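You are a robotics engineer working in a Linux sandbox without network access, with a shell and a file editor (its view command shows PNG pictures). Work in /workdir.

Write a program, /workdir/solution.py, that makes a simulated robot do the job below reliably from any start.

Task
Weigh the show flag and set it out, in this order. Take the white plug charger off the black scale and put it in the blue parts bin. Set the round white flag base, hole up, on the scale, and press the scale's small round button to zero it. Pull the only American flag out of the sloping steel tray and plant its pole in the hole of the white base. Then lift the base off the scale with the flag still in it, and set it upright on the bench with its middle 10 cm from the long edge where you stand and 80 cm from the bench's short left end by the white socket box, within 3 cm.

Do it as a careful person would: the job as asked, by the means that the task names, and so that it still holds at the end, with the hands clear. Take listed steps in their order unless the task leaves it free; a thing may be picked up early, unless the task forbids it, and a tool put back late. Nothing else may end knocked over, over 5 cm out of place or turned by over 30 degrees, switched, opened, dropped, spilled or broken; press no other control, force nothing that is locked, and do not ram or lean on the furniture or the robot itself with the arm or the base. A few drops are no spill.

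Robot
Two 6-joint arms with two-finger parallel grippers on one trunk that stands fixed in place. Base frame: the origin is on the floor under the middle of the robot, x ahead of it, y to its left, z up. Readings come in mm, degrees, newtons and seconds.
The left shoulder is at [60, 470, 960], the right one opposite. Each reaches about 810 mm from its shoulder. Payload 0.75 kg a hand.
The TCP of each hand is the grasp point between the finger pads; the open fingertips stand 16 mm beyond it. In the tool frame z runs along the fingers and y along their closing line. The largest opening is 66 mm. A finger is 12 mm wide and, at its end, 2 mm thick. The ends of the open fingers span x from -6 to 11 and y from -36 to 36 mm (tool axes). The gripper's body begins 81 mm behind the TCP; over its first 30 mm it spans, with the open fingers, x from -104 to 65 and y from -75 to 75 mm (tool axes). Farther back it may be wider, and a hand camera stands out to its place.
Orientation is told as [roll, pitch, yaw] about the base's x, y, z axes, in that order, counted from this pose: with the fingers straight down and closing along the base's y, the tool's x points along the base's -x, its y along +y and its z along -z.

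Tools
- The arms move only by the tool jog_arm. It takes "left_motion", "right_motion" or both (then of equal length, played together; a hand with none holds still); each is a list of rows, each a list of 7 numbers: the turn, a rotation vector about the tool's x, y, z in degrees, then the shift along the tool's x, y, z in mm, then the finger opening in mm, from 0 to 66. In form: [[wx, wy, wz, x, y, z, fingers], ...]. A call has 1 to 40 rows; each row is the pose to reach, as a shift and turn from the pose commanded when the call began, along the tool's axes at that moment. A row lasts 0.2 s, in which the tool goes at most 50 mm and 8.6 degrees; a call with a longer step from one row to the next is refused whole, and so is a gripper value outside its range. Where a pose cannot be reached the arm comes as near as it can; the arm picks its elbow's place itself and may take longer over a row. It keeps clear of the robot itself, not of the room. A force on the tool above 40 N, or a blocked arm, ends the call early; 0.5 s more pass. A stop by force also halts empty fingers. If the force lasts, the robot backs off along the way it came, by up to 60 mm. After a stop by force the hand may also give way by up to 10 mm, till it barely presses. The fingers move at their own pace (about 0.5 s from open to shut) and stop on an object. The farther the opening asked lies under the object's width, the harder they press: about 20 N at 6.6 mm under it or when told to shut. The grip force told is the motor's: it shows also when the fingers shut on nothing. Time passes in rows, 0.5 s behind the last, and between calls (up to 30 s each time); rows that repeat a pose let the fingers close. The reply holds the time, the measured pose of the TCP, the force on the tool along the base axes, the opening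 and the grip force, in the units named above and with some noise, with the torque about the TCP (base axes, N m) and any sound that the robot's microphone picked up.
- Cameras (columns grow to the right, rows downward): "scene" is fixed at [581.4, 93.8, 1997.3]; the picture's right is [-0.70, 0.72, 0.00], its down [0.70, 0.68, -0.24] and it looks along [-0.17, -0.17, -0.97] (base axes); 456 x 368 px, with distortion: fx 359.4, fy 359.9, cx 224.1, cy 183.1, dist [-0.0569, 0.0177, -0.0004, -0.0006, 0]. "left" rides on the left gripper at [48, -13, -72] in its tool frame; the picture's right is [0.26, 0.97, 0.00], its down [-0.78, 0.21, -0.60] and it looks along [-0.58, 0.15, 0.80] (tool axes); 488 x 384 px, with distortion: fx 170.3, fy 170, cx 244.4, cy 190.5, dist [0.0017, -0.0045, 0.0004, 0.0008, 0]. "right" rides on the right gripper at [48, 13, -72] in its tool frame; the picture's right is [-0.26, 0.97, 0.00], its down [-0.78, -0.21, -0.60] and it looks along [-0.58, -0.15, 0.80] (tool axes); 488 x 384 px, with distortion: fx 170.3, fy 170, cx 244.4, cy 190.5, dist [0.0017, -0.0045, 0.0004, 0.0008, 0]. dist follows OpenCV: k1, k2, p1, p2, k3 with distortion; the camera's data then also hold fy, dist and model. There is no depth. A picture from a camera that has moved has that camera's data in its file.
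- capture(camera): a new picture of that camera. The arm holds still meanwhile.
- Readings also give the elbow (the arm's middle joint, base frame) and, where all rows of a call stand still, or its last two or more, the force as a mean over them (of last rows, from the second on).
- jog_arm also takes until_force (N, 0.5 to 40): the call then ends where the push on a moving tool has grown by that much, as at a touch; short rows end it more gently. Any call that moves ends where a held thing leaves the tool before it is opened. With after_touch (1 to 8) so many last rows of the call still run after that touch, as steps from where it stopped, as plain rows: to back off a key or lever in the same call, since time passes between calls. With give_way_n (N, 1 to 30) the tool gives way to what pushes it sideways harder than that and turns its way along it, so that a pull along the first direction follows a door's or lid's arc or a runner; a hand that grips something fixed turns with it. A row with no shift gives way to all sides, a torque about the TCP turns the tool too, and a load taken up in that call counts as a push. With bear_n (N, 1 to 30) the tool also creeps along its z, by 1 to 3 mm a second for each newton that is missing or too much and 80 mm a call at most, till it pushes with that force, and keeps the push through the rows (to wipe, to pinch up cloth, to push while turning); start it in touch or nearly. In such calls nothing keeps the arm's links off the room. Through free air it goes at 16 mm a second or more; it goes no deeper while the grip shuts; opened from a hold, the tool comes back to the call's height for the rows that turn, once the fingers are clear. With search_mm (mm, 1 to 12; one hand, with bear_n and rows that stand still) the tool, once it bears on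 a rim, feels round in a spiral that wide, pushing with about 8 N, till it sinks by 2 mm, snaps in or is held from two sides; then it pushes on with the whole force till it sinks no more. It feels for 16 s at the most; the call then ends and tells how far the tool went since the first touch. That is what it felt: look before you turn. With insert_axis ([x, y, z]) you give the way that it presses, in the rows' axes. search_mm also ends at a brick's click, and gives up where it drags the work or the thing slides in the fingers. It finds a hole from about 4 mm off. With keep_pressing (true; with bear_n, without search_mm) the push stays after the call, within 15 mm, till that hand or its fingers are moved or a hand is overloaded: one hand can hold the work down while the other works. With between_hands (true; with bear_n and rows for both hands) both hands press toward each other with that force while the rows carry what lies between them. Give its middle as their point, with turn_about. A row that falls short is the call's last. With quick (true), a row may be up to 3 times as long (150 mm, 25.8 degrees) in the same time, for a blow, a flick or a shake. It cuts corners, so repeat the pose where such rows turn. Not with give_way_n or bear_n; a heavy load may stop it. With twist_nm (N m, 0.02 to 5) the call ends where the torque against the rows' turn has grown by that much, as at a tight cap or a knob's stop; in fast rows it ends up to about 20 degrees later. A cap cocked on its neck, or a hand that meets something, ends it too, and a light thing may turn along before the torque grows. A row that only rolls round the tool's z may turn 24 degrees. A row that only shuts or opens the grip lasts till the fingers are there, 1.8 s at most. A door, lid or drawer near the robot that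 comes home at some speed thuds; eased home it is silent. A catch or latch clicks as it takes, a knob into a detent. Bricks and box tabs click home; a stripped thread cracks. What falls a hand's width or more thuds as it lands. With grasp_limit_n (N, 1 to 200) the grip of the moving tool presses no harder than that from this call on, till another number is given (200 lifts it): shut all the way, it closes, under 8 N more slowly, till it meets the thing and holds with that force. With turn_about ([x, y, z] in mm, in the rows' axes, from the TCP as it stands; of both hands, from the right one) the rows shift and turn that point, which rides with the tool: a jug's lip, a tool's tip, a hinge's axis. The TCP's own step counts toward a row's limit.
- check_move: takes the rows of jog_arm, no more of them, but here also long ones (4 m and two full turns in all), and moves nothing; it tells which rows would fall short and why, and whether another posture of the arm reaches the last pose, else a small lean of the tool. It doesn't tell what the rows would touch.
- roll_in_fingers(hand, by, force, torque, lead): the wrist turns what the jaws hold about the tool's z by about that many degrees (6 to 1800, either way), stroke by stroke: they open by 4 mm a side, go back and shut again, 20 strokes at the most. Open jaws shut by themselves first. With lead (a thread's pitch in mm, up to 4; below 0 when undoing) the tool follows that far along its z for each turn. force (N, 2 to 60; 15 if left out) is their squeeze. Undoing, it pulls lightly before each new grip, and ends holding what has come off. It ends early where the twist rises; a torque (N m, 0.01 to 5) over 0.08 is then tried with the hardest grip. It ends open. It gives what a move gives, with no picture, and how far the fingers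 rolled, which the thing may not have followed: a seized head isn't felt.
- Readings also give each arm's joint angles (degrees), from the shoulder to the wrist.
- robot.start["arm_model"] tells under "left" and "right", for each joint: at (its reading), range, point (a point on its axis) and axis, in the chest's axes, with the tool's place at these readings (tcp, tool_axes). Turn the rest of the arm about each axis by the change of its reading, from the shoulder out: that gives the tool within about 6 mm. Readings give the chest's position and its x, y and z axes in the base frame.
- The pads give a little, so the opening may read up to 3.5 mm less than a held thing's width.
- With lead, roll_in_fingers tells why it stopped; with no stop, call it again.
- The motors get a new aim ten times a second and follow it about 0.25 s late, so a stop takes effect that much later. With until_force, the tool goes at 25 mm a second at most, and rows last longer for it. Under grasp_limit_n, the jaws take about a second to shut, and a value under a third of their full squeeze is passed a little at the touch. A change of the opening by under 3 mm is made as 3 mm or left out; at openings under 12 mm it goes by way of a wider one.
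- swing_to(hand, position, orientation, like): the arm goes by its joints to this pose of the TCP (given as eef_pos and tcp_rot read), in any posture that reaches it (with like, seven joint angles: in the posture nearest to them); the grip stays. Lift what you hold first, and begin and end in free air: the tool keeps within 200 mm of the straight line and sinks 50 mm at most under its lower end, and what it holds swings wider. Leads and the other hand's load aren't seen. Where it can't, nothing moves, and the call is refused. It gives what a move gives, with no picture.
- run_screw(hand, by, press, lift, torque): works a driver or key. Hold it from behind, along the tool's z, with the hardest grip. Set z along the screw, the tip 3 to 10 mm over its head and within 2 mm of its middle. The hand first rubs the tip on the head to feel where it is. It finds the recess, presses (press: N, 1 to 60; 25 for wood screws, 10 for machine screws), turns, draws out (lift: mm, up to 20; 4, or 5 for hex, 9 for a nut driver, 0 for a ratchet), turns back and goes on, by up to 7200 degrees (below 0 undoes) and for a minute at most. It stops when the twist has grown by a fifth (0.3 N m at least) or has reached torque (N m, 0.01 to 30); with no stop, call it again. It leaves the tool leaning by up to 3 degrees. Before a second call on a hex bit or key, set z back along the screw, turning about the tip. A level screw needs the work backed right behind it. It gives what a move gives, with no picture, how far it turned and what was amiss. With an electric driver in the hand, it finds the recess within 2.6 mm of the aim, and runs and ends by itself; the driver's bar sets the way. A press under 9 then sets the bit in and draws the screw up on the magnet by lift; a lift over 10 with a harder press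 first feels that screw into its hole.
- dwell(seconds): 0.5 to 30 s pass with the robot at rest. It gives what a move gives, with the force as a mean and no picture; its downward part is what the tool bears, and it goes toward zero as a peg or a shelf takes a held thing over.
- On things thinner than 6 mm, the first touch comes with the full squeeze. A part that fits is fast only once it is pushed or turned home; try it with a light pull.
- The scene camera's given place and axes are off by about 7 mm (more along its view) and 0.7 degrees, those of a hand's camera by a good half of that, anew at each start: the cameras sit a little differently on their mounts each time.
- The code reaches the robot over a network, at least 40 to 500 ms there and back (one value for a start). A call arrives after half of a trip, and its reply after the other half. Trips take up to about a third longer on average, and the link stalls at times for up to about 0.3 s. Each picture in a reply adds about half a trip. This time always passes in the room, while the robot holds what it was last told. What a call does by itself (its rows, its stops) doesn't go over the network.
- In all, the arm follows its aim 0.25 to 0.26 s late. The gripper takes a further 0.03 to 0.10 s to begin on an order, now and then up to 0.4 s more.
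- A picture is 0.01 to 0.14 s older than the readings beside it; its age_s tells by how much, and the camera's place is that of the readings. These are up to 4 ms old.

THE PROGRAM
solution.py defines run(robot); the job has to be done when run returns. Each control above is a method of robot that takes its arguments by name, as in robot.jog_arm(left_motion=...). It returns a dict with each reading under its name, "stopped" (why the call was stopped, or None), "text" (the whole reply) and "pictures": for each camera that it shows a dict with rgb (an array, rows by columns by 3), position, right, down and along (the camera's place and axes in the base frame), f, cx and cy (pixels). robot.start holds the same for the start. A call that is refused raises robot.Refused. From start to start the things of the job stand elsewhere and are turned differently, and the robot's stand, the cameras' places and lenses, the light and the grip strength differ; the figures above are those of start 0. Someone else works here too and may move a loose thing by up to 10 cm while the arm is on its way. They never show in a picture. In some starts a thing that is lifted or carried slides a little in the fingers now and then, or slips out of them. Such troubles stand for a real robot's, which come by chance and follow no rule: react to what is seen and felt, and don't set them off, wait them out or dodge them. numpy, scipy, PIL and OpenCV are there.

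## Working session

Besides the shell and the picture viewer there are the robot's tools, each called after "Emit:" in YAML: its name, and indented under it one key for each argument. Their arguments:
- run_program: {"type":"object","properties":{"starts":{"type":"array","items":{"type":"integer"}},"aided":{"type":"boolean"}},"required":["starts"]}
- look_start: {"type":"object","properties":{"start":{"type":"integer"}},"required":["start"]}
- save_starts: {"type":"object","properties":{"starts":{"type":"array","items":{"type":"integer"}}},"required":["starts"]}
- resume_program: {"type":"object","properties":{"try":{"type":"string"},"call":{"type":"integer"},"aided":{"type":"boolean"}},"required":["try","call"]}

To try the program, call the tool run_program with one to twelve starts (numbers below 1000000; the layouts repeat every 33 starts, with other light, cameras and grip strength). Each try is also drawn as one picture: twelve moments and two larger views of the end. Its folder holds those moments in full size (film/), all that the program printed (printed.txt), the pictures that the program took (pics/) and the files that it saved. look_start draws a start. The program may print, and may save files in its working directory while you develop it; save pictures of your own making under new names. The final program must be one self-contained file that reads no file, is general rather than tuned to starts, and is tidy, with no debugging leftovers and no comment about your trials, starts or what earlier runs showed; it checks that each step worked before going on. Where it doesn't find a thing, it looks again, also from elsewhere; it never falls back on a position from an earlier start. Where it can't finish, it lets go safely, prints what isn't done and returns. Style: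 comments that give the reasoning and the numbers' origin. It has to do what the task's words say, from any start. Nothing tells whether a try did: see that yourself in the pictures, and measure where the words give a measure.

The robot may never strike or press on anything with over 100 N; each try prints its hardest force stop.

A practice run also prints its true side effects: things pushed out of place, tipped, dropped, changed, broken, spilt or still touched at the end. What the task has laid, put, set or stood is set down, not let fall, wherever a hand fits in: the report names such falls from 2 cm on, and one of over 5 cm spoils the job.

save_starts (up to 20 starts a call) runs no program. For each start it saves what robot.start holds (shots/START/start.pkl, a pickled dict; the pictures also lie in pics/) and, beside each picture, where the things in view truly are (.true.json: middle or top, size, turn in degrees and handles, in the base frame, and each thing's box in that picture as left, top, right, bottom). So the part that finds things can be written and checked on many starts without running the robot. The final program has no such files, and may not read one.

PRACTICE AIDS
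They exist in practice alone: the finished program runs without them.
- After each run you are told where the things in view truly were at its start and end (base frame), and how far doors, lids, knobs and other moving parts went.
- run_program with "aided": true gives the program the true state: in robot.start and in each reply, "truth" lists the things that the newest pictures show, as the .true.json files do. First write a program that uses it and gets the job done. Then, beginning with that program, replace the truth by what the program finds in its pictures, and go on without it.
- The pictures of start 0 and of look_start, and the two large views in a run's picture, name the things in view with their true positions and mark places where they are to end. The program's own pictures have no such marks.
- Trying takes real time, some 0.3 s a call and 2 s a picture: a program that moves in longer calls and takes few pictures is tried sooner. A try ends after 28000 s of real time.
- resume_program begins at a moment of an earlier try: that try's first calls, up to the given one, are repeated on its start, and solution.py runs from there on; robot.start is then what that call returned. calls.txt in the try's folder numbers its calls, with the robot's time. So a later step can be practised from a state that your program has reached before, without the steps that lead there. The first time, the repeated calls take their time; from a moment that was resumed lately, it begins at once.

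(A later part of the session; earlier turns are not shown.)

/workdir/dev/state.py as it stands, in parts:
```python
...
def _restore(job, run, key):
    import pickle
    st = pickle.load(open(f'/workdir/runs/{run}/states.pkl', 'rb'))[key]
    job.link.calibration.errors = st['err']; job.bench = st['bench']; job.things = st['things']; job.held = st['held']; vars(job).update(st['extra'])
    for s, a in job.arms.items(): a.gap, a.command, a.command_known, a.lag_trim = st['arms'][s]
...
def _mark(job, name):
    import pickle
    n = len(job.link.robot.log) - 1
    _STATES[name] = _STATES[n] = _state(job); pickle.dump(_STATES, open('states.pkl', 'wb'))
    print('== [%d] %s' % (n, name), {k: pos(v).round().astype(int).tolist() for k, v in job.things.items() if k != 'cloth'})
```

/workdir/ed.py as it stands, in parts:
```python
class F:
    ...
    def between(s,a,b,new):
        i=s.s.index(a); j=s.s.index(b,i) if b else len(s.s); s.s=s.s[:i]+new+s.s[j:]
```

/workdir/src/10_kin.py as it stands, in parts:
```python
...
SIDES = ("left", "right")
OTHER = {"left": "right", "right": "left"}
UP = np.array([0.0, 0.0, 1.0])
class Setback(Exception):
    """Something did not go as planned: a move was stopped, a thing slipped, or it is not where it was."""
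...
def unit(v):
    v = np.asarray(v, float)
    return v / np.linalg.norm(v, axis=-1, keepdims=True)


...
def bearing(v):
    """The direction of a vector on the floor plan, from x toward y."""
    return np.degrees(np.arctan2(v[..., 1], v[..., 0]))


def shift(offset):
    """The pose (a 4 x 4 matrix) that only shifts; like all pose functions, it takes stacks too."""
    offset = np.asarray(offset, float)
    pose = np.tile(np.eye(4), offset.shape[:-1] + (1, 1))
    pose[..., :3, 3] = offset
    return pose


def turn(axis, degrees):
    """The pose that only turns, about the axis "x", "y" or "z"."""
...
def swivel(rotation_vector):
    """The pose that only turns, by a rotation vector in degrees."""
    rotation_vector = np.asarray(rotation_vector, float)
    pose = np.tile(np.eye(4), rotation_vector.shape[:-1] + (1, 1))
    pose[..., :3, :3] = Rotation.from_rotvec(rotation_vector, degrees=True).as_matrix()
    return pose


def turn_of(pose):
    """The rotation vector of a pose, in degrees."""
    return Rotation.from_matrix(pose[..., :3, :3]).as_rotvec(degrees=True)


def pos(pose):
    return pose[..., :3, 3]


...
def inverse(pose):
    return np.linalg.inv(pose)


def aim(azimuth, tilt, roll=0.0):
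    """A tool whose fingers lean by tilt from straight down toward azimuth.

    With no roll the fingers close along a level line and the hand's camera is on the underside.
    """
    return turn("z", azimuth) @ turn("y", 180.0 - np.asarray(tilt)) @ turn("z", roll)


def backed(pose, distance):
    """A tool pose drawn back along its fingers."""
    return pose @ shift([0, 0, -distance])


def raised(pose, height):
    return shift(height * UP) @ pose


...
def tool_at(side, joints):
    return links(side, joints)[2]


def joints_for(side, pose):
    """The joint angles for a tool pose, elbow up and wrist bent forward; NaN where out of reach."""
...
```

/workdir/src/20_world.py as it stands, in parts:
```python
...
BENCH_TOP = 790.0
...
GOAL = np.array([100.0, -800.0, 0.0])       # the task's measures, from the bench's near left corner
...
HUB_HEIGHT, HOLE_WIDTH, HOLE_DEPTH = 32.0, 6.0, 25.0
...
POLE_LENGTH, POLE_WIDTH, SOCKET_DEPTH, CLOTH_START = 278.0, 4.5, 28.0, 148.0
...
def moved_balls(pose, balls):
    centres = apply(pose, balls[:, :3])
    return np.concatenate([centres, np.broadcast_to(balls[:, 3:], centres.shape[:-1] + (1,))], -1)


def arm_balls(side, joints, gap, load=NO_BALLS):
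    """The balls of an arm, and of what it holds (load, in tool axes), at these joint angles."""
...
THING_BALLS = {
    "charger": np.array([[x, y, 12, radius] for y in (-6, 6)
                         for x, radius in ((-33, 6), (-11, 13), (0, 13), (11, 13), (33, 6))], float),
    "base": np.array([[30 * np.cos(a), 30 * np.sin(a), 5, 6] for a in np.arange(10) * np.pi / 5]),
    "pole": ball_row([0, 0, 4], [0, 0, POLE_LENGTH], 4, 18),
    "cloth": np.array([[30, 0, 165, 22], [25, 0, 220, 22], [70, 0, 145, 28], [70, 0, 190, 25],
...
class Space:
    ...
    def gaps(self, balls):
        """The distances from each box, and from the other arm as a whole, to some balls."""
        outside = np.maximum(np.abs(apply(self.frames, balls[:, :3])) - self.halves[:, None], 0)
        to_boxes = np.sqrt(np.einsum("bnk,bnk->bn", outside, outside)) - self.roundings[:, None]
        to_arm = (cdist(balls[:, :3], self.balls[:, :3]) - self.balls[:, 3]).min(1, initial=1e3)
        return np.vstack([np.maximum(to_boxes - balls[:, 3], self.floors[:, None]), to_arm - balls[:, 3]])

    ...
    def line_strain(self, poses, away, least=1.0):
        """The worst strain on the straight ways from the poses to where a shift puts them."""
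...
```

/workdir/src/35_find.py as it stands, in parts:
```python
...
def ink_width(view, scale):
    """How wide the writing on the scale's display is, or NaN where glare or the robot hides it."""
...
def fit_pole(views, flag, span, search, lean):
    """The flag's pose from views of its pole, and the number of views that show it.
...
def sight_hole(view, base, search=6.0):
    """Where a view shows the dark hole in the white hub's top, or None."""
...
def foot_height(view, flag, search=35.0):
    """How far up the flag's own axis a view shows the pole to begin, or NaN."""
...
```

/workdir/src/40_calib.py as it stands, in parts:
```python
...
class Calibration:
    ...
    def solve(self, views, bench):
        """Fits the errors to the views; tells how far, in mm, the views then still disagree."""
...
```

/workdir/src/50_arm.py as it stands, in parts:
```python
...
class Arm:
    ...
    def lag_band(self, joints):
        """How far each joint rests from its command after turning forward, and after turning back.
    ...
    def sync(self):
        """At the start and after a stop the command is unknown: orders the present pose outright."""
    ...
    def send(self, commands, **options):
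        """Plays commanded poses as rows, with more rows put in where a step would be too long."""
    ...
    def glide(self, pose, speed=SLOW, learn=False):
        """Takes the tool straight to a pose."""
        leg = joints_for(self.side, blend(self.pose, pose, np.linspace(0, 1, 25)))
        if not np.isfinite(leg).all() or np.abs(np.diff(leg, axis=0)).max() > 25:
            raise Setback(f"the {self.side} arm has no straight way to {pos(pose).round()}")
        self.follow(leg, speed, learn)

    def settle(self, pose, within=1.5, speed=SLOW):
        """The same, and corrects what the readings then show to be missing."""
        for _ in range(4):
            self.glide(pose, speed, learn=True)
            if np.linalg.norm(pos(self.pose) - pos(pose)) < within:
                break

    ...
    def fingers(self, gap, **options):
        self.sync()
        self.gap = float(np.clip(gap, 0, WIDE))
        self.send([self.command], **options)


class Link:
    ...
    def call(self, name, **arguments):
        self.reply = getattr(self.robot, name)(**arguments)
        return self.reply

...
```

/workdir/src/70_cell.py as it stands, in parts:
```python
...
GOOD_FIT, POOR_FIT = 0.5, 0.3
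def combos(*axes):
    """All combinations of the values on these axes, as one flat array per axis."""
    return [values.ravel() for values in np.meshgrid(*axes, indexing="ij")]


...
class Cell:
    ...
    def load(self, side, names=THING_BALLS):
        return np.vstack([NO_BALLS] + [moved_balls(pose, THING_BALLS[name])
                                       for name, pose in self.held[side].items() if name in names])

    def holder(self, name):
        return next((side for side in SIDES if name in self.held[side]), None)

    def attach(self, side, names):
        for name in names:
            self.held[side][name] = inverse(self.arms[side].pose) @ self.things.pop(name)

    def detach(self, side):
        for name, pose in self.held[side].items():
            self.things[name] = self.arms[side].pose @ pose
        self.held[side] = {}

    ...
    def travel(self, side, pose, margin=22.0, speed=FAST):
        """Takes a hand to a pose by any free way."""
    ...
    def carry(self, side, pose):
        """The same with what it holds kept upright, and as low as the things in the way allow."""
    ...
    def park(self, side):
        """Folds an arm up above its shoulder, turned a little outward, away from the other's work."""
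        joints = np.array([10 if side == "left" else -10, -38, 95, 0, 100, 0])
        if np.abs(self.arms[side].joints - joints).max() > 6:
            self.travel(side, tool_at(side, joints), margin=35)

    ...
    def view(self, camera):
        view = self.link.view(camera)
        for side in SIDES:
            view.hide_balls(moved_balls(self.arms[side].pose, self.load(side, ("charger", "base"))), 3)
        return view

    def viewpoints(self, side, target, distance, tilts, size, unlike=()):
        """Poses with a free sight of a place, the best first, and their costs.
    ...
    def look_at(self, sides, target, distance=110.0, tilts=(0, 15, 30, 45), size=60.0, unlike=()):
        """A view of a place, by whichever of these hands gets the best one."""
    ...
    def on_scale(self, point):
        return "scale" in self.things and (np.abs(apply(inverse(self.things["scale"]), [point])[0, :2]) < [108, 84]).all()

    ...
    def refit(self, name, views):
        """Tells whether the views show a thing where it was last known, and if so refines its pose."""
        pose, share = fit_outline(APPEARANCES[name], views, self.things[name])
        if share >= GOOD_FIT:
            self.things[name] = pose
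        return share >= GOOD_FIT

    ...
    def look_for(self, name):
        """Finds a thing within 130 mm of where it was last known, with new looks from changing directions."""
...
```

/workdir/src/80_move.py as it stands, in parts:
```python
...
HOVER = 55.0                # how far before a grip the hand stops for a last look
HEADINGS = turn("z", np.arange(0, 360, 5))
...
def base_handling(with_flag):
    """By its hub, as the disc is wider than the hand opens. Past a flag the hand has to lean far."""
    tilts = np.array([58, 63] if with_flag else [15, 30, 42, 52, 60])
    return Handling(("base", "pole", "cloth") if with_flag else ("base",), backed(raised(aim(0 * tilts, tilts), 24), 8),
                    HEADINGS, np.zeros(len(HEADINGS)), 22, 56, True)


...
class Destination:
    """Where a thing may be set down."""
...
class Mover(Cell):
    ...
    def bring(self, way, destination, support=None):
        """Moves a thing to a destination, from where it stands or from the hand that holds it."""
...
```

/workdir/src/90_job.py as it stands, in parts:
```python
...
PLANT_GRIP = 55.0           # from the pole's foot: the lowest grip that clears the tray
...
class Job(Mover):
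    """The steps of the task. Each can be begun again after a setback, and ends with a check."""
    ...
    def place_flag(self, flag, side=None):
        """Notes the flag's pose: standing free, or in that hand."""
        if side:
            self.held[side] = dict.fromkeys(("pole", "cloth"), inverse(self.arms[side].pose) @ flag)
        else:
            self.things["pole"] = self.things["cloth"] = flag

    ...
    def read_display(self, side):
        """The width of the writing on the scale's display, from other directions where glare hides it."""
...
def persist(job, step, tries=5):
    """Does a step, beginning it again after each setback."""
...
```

View /workdir/v/a.png

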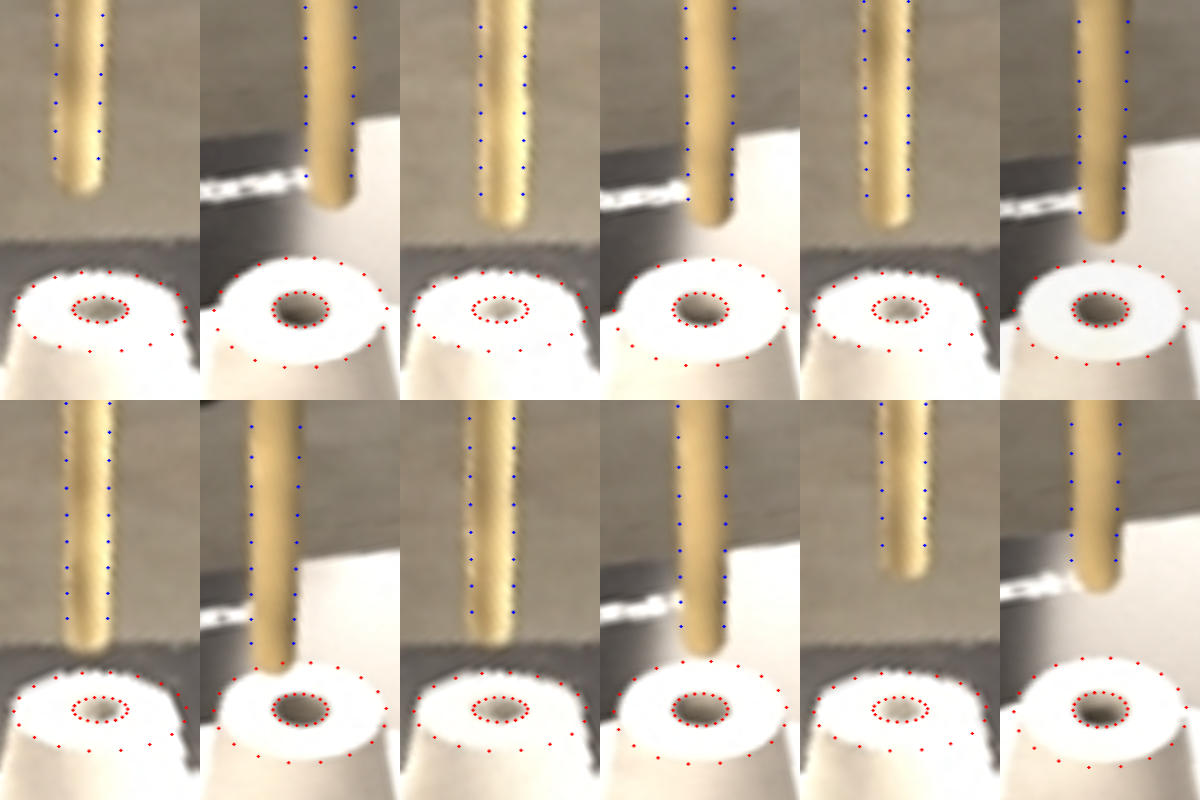

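```bash
cd /workdir && export OMP_NUM_THREADS=1 && cat > src/85_flag.py <<'E'
# ---------------------------------------------------------------------------------------------
# Handling the flag
# ---------------------------------------------------------------------------------------------

FLAG = ("pole", "cloth")
POLE_OPENING = 30.0
# Grips are measured from the pole's foot. The low one just clears the tray. Two hands need 38 mm
# between them, and the lower one 42 for the hub.
LOW_GRIP, HIGH_GRIP, GRIP_SPACING = 55.0, 80.0, 38.0


def pole_grips(height):
    """Tool poses all round a pole. At this lean the hand clears the pole above, and its camera sees the foot."""
    return HEADINGS @ backed(raised(aim(0, 55), height), 5)


class FlagBearer(Mover):
    """Takes the flag by its bare pole, passes it from hand to hand and puts it into the base."""

    @property
    def flag(self):
        side = self.holder("pole")
        return self.arms[side].pose @ self.held[side]["pole"] if side else self.things["pole"]

    def note_flag(self, flag, side=None):
        """Notes the flag's pose: in that hand, or else standing free."""
        self.held = {hand: {} if "pole" in held else held for hand, held in self.held.items()}
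        self.things = {name: pose for name, pose in self.things.items() if name not in FLAG}
        self.things.update(dict.fromkeys(FLAG, flag))
        if side:
            self.attach(side, FLAG)

    def grip_height(self, side):
        return pos(inverse(self.held[side]["pole"]))[2] - 5 * np.cos(np.radians(55))

    def planting_strain(self, side, tools):
        """The strain of planting and drawing back, for tool poses with the pole's foot at the base's underside."""
        space = self.space(side, ("base", *FLAG), POLE_OPENING, True)
        tools = raised(tools, HUB_HEIGHT - HOLE_DEPTH)
        return np.maximum(space.line_strain(tools, 60 * UP), space.approach_strain(tools, HOVER))

    def grip_pole(self, side, tool, sideways, span, search):
        """Closes a hand on the pole, aiming by its own view and by one from the side."""
        arm, grip = self.arms[side], inverse(self.flag) @ tool
        arm.fingers(POLE_OPENING)
        self.travel(side, backed(tool, HOVER))
        flag, count = fit_pole([sideways, self.view(side)], self.flag, span, search, 3)
        if count < 2:
            raise Setback("the flag's pole is not to be seen")
        arm.settle(backed(flag @ grip, 25), 1.5)
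        arm.settle(flag @ grip, 1.5)
        arm.fingers(0)
        if not 0.3 * POLE_WIDTH < arm.width < 2 * POLE_WIDTH:
            raise Setback(f"the fingers shut to {arm.width:.0f} mm, not on the pole")
        return flag

    def pull_flag(self):
        """Draws the flag out along its socket, with the right hand as only that one reaches the tray."""
        arm = self.arms["right"]
        direct = np.isfinite(self.planting_strain("right", self.things["base"] @ pole_grips(LOW_GRIP))).any()
        tools = self.flag @ pole_grips(LOW_GRIP if direct else HIGH_GRIP)
        tool = tools[np.argmin(self.space("right", ("pole",), POLE_OPENING, True).approach_strain(tools, HOVER))]
        self.park("left")
        sideways = self.look_at(["right"], pos(self.flag @ shift(70 * UP)), 70, (45, 60, 75), 20, [pos(backed(tool, 99))])
        socket = self.grip_pole("right", tool, sideways, (SOCKET_DEPTH + 6, CLOTH_START - 15), 15)
        self.note_flag(socket, "right")
        arm.glide(shift((SOCKET_DEPTH + 35) * socket[:3, 2]) @ arm.pose)
        print('foot', foot_height(self.view("right"), self.flag))

    def hand_over(self, giver):
        """Passes the flag to the other hand, upright above the middle of the bench."""
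        taker, height = OTHER[giver], self.grip_height(giver)
        grips = pole_grips(height - GRIP_SPACING if height > HIGH_GRIP - 8 else height + GRIP_SPACING)
        x, y = combos([420, 480, 540], [-100, 0, 100])
        flags = (shift(np.c_[x, y, 0 * x + BENCH_TOP + 100])[:, None] @ HEADINGS[::3]).reshape(-1, 4, 4)
        holds = flags @ inverse(self.held[giver]["pole"])
        giving = self.space(giver, (), POLE_OPENING, True).approach_strain(holds, HOVER)
        space, options = self.space(taker, (), POLE_OPENING, True), []
        for k in np.flatnonzero(giving < 1):
            space.balls = arm_balls(giver, joints_for(giver, holds[k]), POLE_WIDTH, self.load(giver, ("cloth",)))
            options.append((giving[k] + space.approach_strain(flags[k] @ grips[::2], HOVER).min(), k))
        cost, best = min(options, default=(np.inf, 0))
        if not np.isfinite(cost):
            raise Setback("the hands find no place to meet")
        self.park(taker)
        self.carry(giver, holds[best])
        tools = self.flag @ grips
        tool = tools[np.argmin(self.space(taker, gap=POLE_OPENING).approach_strain(tools, HOVER))]
        self.arms[giver].rest()
        self.note_flag(self.grip_pole(taker, tool, self.view(giver), (4, height - 15), 8), taker)
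        self.arms[giver].fingers(POLE_OPENING)
        self.arms[giver].glide(backed(self.arms[giver].pose, HOVER))
        self.park(giver)

    def foot_at(self, side, height):
        """The tool pose that holds the pole upright with its foot at a height above the hole's mouth."""
        upright = swivel(np.degrees(np.cross(self.flag[:3, 2], UP)))
        return (shift(pos(self.things["base"]) + (HUB_HEIGHT + height) * UP) @ upright
                @ shift(-pos(self.flag)) @ self.arms[side].pose)

    def foot_offset(self):
        """How far the pole's foot is beside the hole's mouth, and how far above it."""
        offset = pos(self.flag) - pos(self.things["base"])
        return np.linalg.norm(offset[:2]), offset[2] - HUB_HEIGHT

    def sight_in(self, side):
        """Refits the pole and the hole in the same two views, so that the cameras' errors cancel."""
        views, base = [self.view(camera) for camera in SIDES], self.things["base"]
        holes = [sight_hole(view, base) for view in views]
        flag, count = fit_pole(views, self.flag, (4, self.grip_height(side) - 15), 8, 3)
        if count < 2 or any(hole is None for hole in holes):
            return False
        # Each view tells only where the hole lies across its line of sight.
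        across = np.array([unit(np.cross(UP, pos(base) - view.eye)) for view in views])
        self.things["base"] = shift(np.linalg.solve([*across, UP], [*(across * holes).sum(1), base[2, 3]]))
        heights = [height for view in views if np.isfinite(height := foot_height(view, flag))]
        print('   sight', pos(self.things["base"]) - pos(base), pos(flag) - pos(self.flag), np.array(heights), self.flag[:2, 2] * 57.3)
        self.note_flag(flag @ shift(max(heights, default=0) * UP), side)
        return True

    def try_hole(self, side):
        """Aims the foot and lowers it a little; tells whether it went in rather than stood on the rim."""
        arm = self.arms[side]
        for height in (8, 4, 3, 6, 3):
            arm.glide(self.foot_at(side, height), learn=True)
            print('   aim', height, np.array(self.foot_offset()))
            if height == 3 and self.foot_offset()[0] < 0.7:
                break
        arm.glide(self.foot_at(side, -7))
        print('   down', np.array(self.foot_offset()))
        return self.foot_offset()[1] < -3.5

    def insert_pole(self, side):
        """Plants the held flag while the other hand watches from the side.

        The hole leaves about 1 mm of play and each move scatters by as much, so it takes a few tries.
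        """
        arm = self.arms[side]
        tools = self.things["base"] @ HEADINGS @ inverse(self.held[side]["pole"])
        costs = self.planting_strain(side, tools) + np.linalg.norm(turn_of(inverse(arm.pose) @ tools), axis=1) / 300
        self.park(OTHER[side])
        self.carry(side, raised(tools[np.argmin(costs)], HUB_HEIGHT + 35))
        arm.glide(self.foot_at(side, 18))
        arm.rest()
        eye = self.view(side).eye
        stands = self.viewpoints(OTHER[side], pos(self.things["base"]) + 45 * UP, 70, (40, 52, 64), 20, [eye, eye])
        for stand, _ in itertools.islice(stands, 0, 40, 8):
            self.travel(OTHER[side], stand, 25)
            for _ in range(4):
                arm.glide(self.foot_at(side, 15))
                if not self.sight_in(side):
                    break
                if self.try_hole(side):
                    arm.glide(self.foot_at(side, -HOLE_DEPTH - 1))
                    print('   deep', np.array(self.foot_offset()))
                    if self.foot_offset()[1] < 7 - HOLE_DEPTH:
                        return
            arm.glide(self.foot_at(side, 18))
            arm.rest()
            self.park(OTHER[side])
            self.look_for("base")
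            if self.foot_offset()[0] > 10:
                raise Setback("the base has been moved")
        raise Setback("the pole does not go into the hole")

    def flag_stands(self, views):
        """Whether the views show the pole standing in the base; notes its pose if so."""
        upright = raised(shift(pos(self.things["base"])), HUB_HEIGHT - HOLE_DEPTH) @ turn("z", bearing(self.flag[:3, 0]))
        flag, count = fit_pole(views, upright, (HOLE_DEPTH + 4, 100), 6, 3)
        print('   stands', count, pos(flag) - pos(upright), flag[:2, 2] * 57.3)
        self.note_flag(upright)
        return count == len(views)


E
python - <<'E'
from ed import F
with F('20_world.py') as r:
    r('278.0, 4.5, 28.0, 148.0','278.0, 5.0, 28.0, 148.0')
    r('''        return strain


''','''        return strain

    def approach_strain(self, poses, distance):
        """The same for coming straight along the fingers."""
        return self.line_strain(poses, -distance * poses[..., :3, 2])


''')
with F('50_arm.py') as r:
    r('''    def press(''','''    def rest(self):
        """Takes the lead off the joints. With it, friction lets them creep on by some mm in ten seconds."""
        self.sync()
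        joints = self.told_joints
        self.send([tool_at(self.side, joints - np.mean(self.lag_band(joints), 0))])

    def press(''')
with F('80_move.py') as r:
    r('space.line_strain(tools[free], -HOVER * tools[free][:, :3, 2])','space.approach_strain(tools[free], HOVER)')
with F('35_find.py') as r:
    r('''    start = int(np.argmax(np.nancumsum(ridge[::-1] - 0.4)[::-1]))''','''    start = int(np.argmax(np.cumsum(np.where(ridge < 0.4, -3, np.nan_to_num(ridge))[::-1])[::-1]))''')
with F('70_cell.py') as r:
    r('''        if fits:
            self.things[name] = max(fits, key=lambda fit: fit[1])[0]
''','''        if fits:
            self.relocate(name, max(fits, key=lambda fit: fit[1])[0])
''')
    r('''            self.things[name] = pose
        return share >= GOOD_FIT''','''            self.relocate(name, pose)
        return share >= GOOD_FIT''')
    r('''    def search(''','''    def relocate(self, name, pose):
        """Notes a thing's new pose; what stands on the scale or in the base has gone with it."""
        old = self.things.get(name, pose)
        if name == "base":
            pose = shift(pos(pose) - pos(old)) @ old        # it is round: pictures don't tell its heading
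        riders = [rider for rider, place in self.things.items() if rider in THING_BALLS and (
            name == "scale" and self.on_scale(pos(place)) or name == "base" and np.linalg.norm(pos(place) - pos(old)) < 15)]
        self.things.update({rider: pose @ inverse(old) @ self.things[rider] for rider in riders})
        self.things[name] = pose

    def search(''')
with F('90_job.py') as r:
    r.between('PLANT_GRIP = 55.0','class Job','')
    r('class Job(Mover)','class Job(FlagBearer)')
    r('self.place_flag(self.bench','self.note_flag(self.bench')
    r.between('    def place_flag','    def bin_places','')
    r('pole_grips(PLANT_GRIP)).min(1)','pole_grips(LOW_GRIP)).min(1)')
    r.between('    def planting_strain','def persist','''    def plant_flag(self):
        if not self.holder("pole"):
            self.pull_flag()
        side = self.holder("pole")
        if not np.isfinite(self.planting_strain(side, self.things["base"] @ HEADINGS @ inverse(self.held[side]["pole"]))).any():
            self.hand_over(side)
            side = OTHER[side]
        self.insert_pole(side)
        arm = self.arms[side]
        arm.fingers(POLE_OPENING)
        self.detach(side)
        arm.glide(backed(arm.pose, HOVER))
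        self.link.call("dwell", seconds=4)      # the scale weighs the flag with no hand on it
        views = [self.view(camera) for camera in SIDES]
        if not (self.refit("base", views) and self.flag_stands(views)):
            raise Setback("the flag does not stand in the base")
        self.things["base"] = raised(self.flag, HOLE_DEPTH - HUB_HEIGHT)

    def goal_places(self):
        """The goal and spots round it, for when something is in the way; with any heading that leaves the cloth free."""
        x, y = combos([-12, 0, 12], [-12, 0, 12])
        poses = (self.bench @ shift(GOAL + np.c_[x, y, 0 * x]))[:, None] @ HEADINGS
        balls = moved_balls(poses, np.vstack([THING_BALLS["base"] + [0, 0, 30, 0], THING_BALLS["cloth"]]))
        room = self.space("left", ("base", *FLAG), planning=True).gaps(balls.reshape(-1, 4))[1:].min(0)
        costs = 3 * np.exp(-room.reshape(balls.shape[:-1]).min(-1) / 20) + np.hypot(x, y)[:, None] / 6
        return Destination(poses.reshape(-1, 4, 4), costs.ravel(), 30)

    def set_out(self):
        side = self.bring(base_handling(True), self.goal_places())
        views = [self.view(side)]
        if not self.refit("base", views):
            self.look_for("base")
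        print('goal miss', pos(self.things["base"]) - pos(self.bench @ shift(GOAL)))
        if not self.flag_stands(views):
            raise Setback("the flag does not stand in the base")
        for side in SIDES:
            self.park(side)


''')
    r('''            print('before', ink_width(self.view(side), self.things["scale"]), tilt[best], roll[best])
''','')
    r('''            width = self.read_display(side)
''','''            self.link.call("dwell", seconds=2)      # the display is slow
            width = self.read_display(side)
''')
    r('low = arm.press(force, 45)','low = arm.press(force, 60)')
E
cat > dev/t5.py <<'E'
def run(robot):
    job = Job(robot); _restore(job, '012_start1', 'pull_flag')
    for step in (job.plant_flag, job.set_out):
        persist(job, step, 1); _mark(job, step.__name__)
E
python build.py state t5 log; python -c "import solution"
```

```text
(no output)
```

Emit:
resume_program:
  try: "012_start1"
  call: 135
  aided: true

```text
start 1: the program ran to its end; ended at 474 s after 59 calls; force stops 0; side effects: none; picture: runs/018_start1/film.png
truly, at the start (base frame, mm): plug charger middle [480.0, 86.0, 820.0], turned 90.0 degrees; parts bin middle [430.0, 216.0, 822.0], turned -90.0 degrees; flag desk stand middle [555.0, -126.0, 806.0], turned -102.0 degrees; kitchen scale pan top [508.0, 66.0, 808.0], turned -90.0 degrees; kitchen scale tare button middle [404.0, 11.0, 809.0], slid to -0.0 (shut 0.0, open 2.0); small american flag middle [539.0, -480.0, 1082.0], turned -57.0 degrees; white stand's hole top [555.0, -126.0, 797.0], turned -102.0 degrees; demo bench top [710.0, -40.0, 790.0], turned 90.0 degrees; degreaser spray trigger middle [397.0, 584.0, 1015.0], turned to -0.0 degrees (shut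 0.0, open 20.0); degreaser spray middle [410.0, 550.0, 925.0], turned -70.0 degrees; sponge bowl middle [410.0, 375.0, 815.0], turned 90.0 degrees; flag cloth middle [500.0, -528.0, 1110.0], its own corners [[541.0, -486.0, 1093.0], [463.0, -561.0, 1035.0], [428.0, -497.0, 1094.0], [540.0, -510.0, 1191.0]], 41% lying open; display turntable plug middle [605.0, 579.0, 880.0], turned 0.0 degrees; bolt middle [430.0, 231.0, 803.0], turned 0.0 degrees
truly, at the end (base frame, mm): plug charger middle [433.0, 220.0, 815.0], turned 95.0 degrees; parts bin middle [430.0, 216.0, 822.0], turned -90.0 degrees; flag desk stand middle [437.0, -152.0, 806.0], turned -129.0 degrees; kitchen scale pan top [508.0, 66.0, 808.0], turned -90.0 degrees; kitchen scale tare button middle [404.0, 11.0, 809.0], slid to -0.0 (shut 0.0, open 2.0); small american flag middle [437.0, -158.0, 937.0], turned -14.0 degrees; white stand's hole top [437.0, -152.0, 797.0], turned -129.0 degrees; demo bench top [710.0, -40.0, 790.0], turned 90.0 degrees; degreaser spray middle [410.0, 550.0, 925.0], turned -70.0 degrees; flag cloth middle [430.0, -207.0, 970.0], its own corners [[442.0, -160.0, 949.0], [428.0, -259.0, 896.0], [358.0, -214.0, 940.0], [442.0, -165.0, 1050.0]], 48% lying open
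truly, parts that move: kitchen scale tare button slides from 0 (shut) to 2 (open) mm: -0 at the start, -0 to -0 on the way, -0 at the end; degreaser spray trigger turns from 0 (shut) to 20 (open) degrees: -0 at the start, -0 to -0 on the way, -0 at the end; turntable plate turns from 0 (shut) to 360 (open) degrees: 0.3 at the start, 0.3 to 0.3 on the way, 0.3 at the end
   sight [-0.1  -1.56  0.  ] [-0.52  0.73 -0.  ] [-3.16 -2.88] [0.05 0.1 ]
   aim 8 [1.47 4.45]
   aim 4 [1.26 2.96]
   aim 3 [1.05 2.  ]
   aim 6 [0.96 4.86]
   aim 3 [0.62 3.55]
   down [ 0.31 -9.28]
   deep [  0.83 -25.14]
   stands 2 [-0.06 -0.17  0.03] [ 2.71 -0.69]
== [41] plant_flag {'scale': [491, 63, 790], 'bin': [432, 215, 790], 'base': [509, 70, 809], 'pole': [509, 70, 816]}
goal miss [1.77 2.25 0.15]
   stands 1 [0.03 0.01 0.02] [-1.39 -1.17]
== [59] set_out {'scale': [491, 63, 790], 'bin': [432, 215, 790], 'base': [435, -153, 790], 'pole': [435, -153, 797]}
calls 59 pics 13 cpu 2
```

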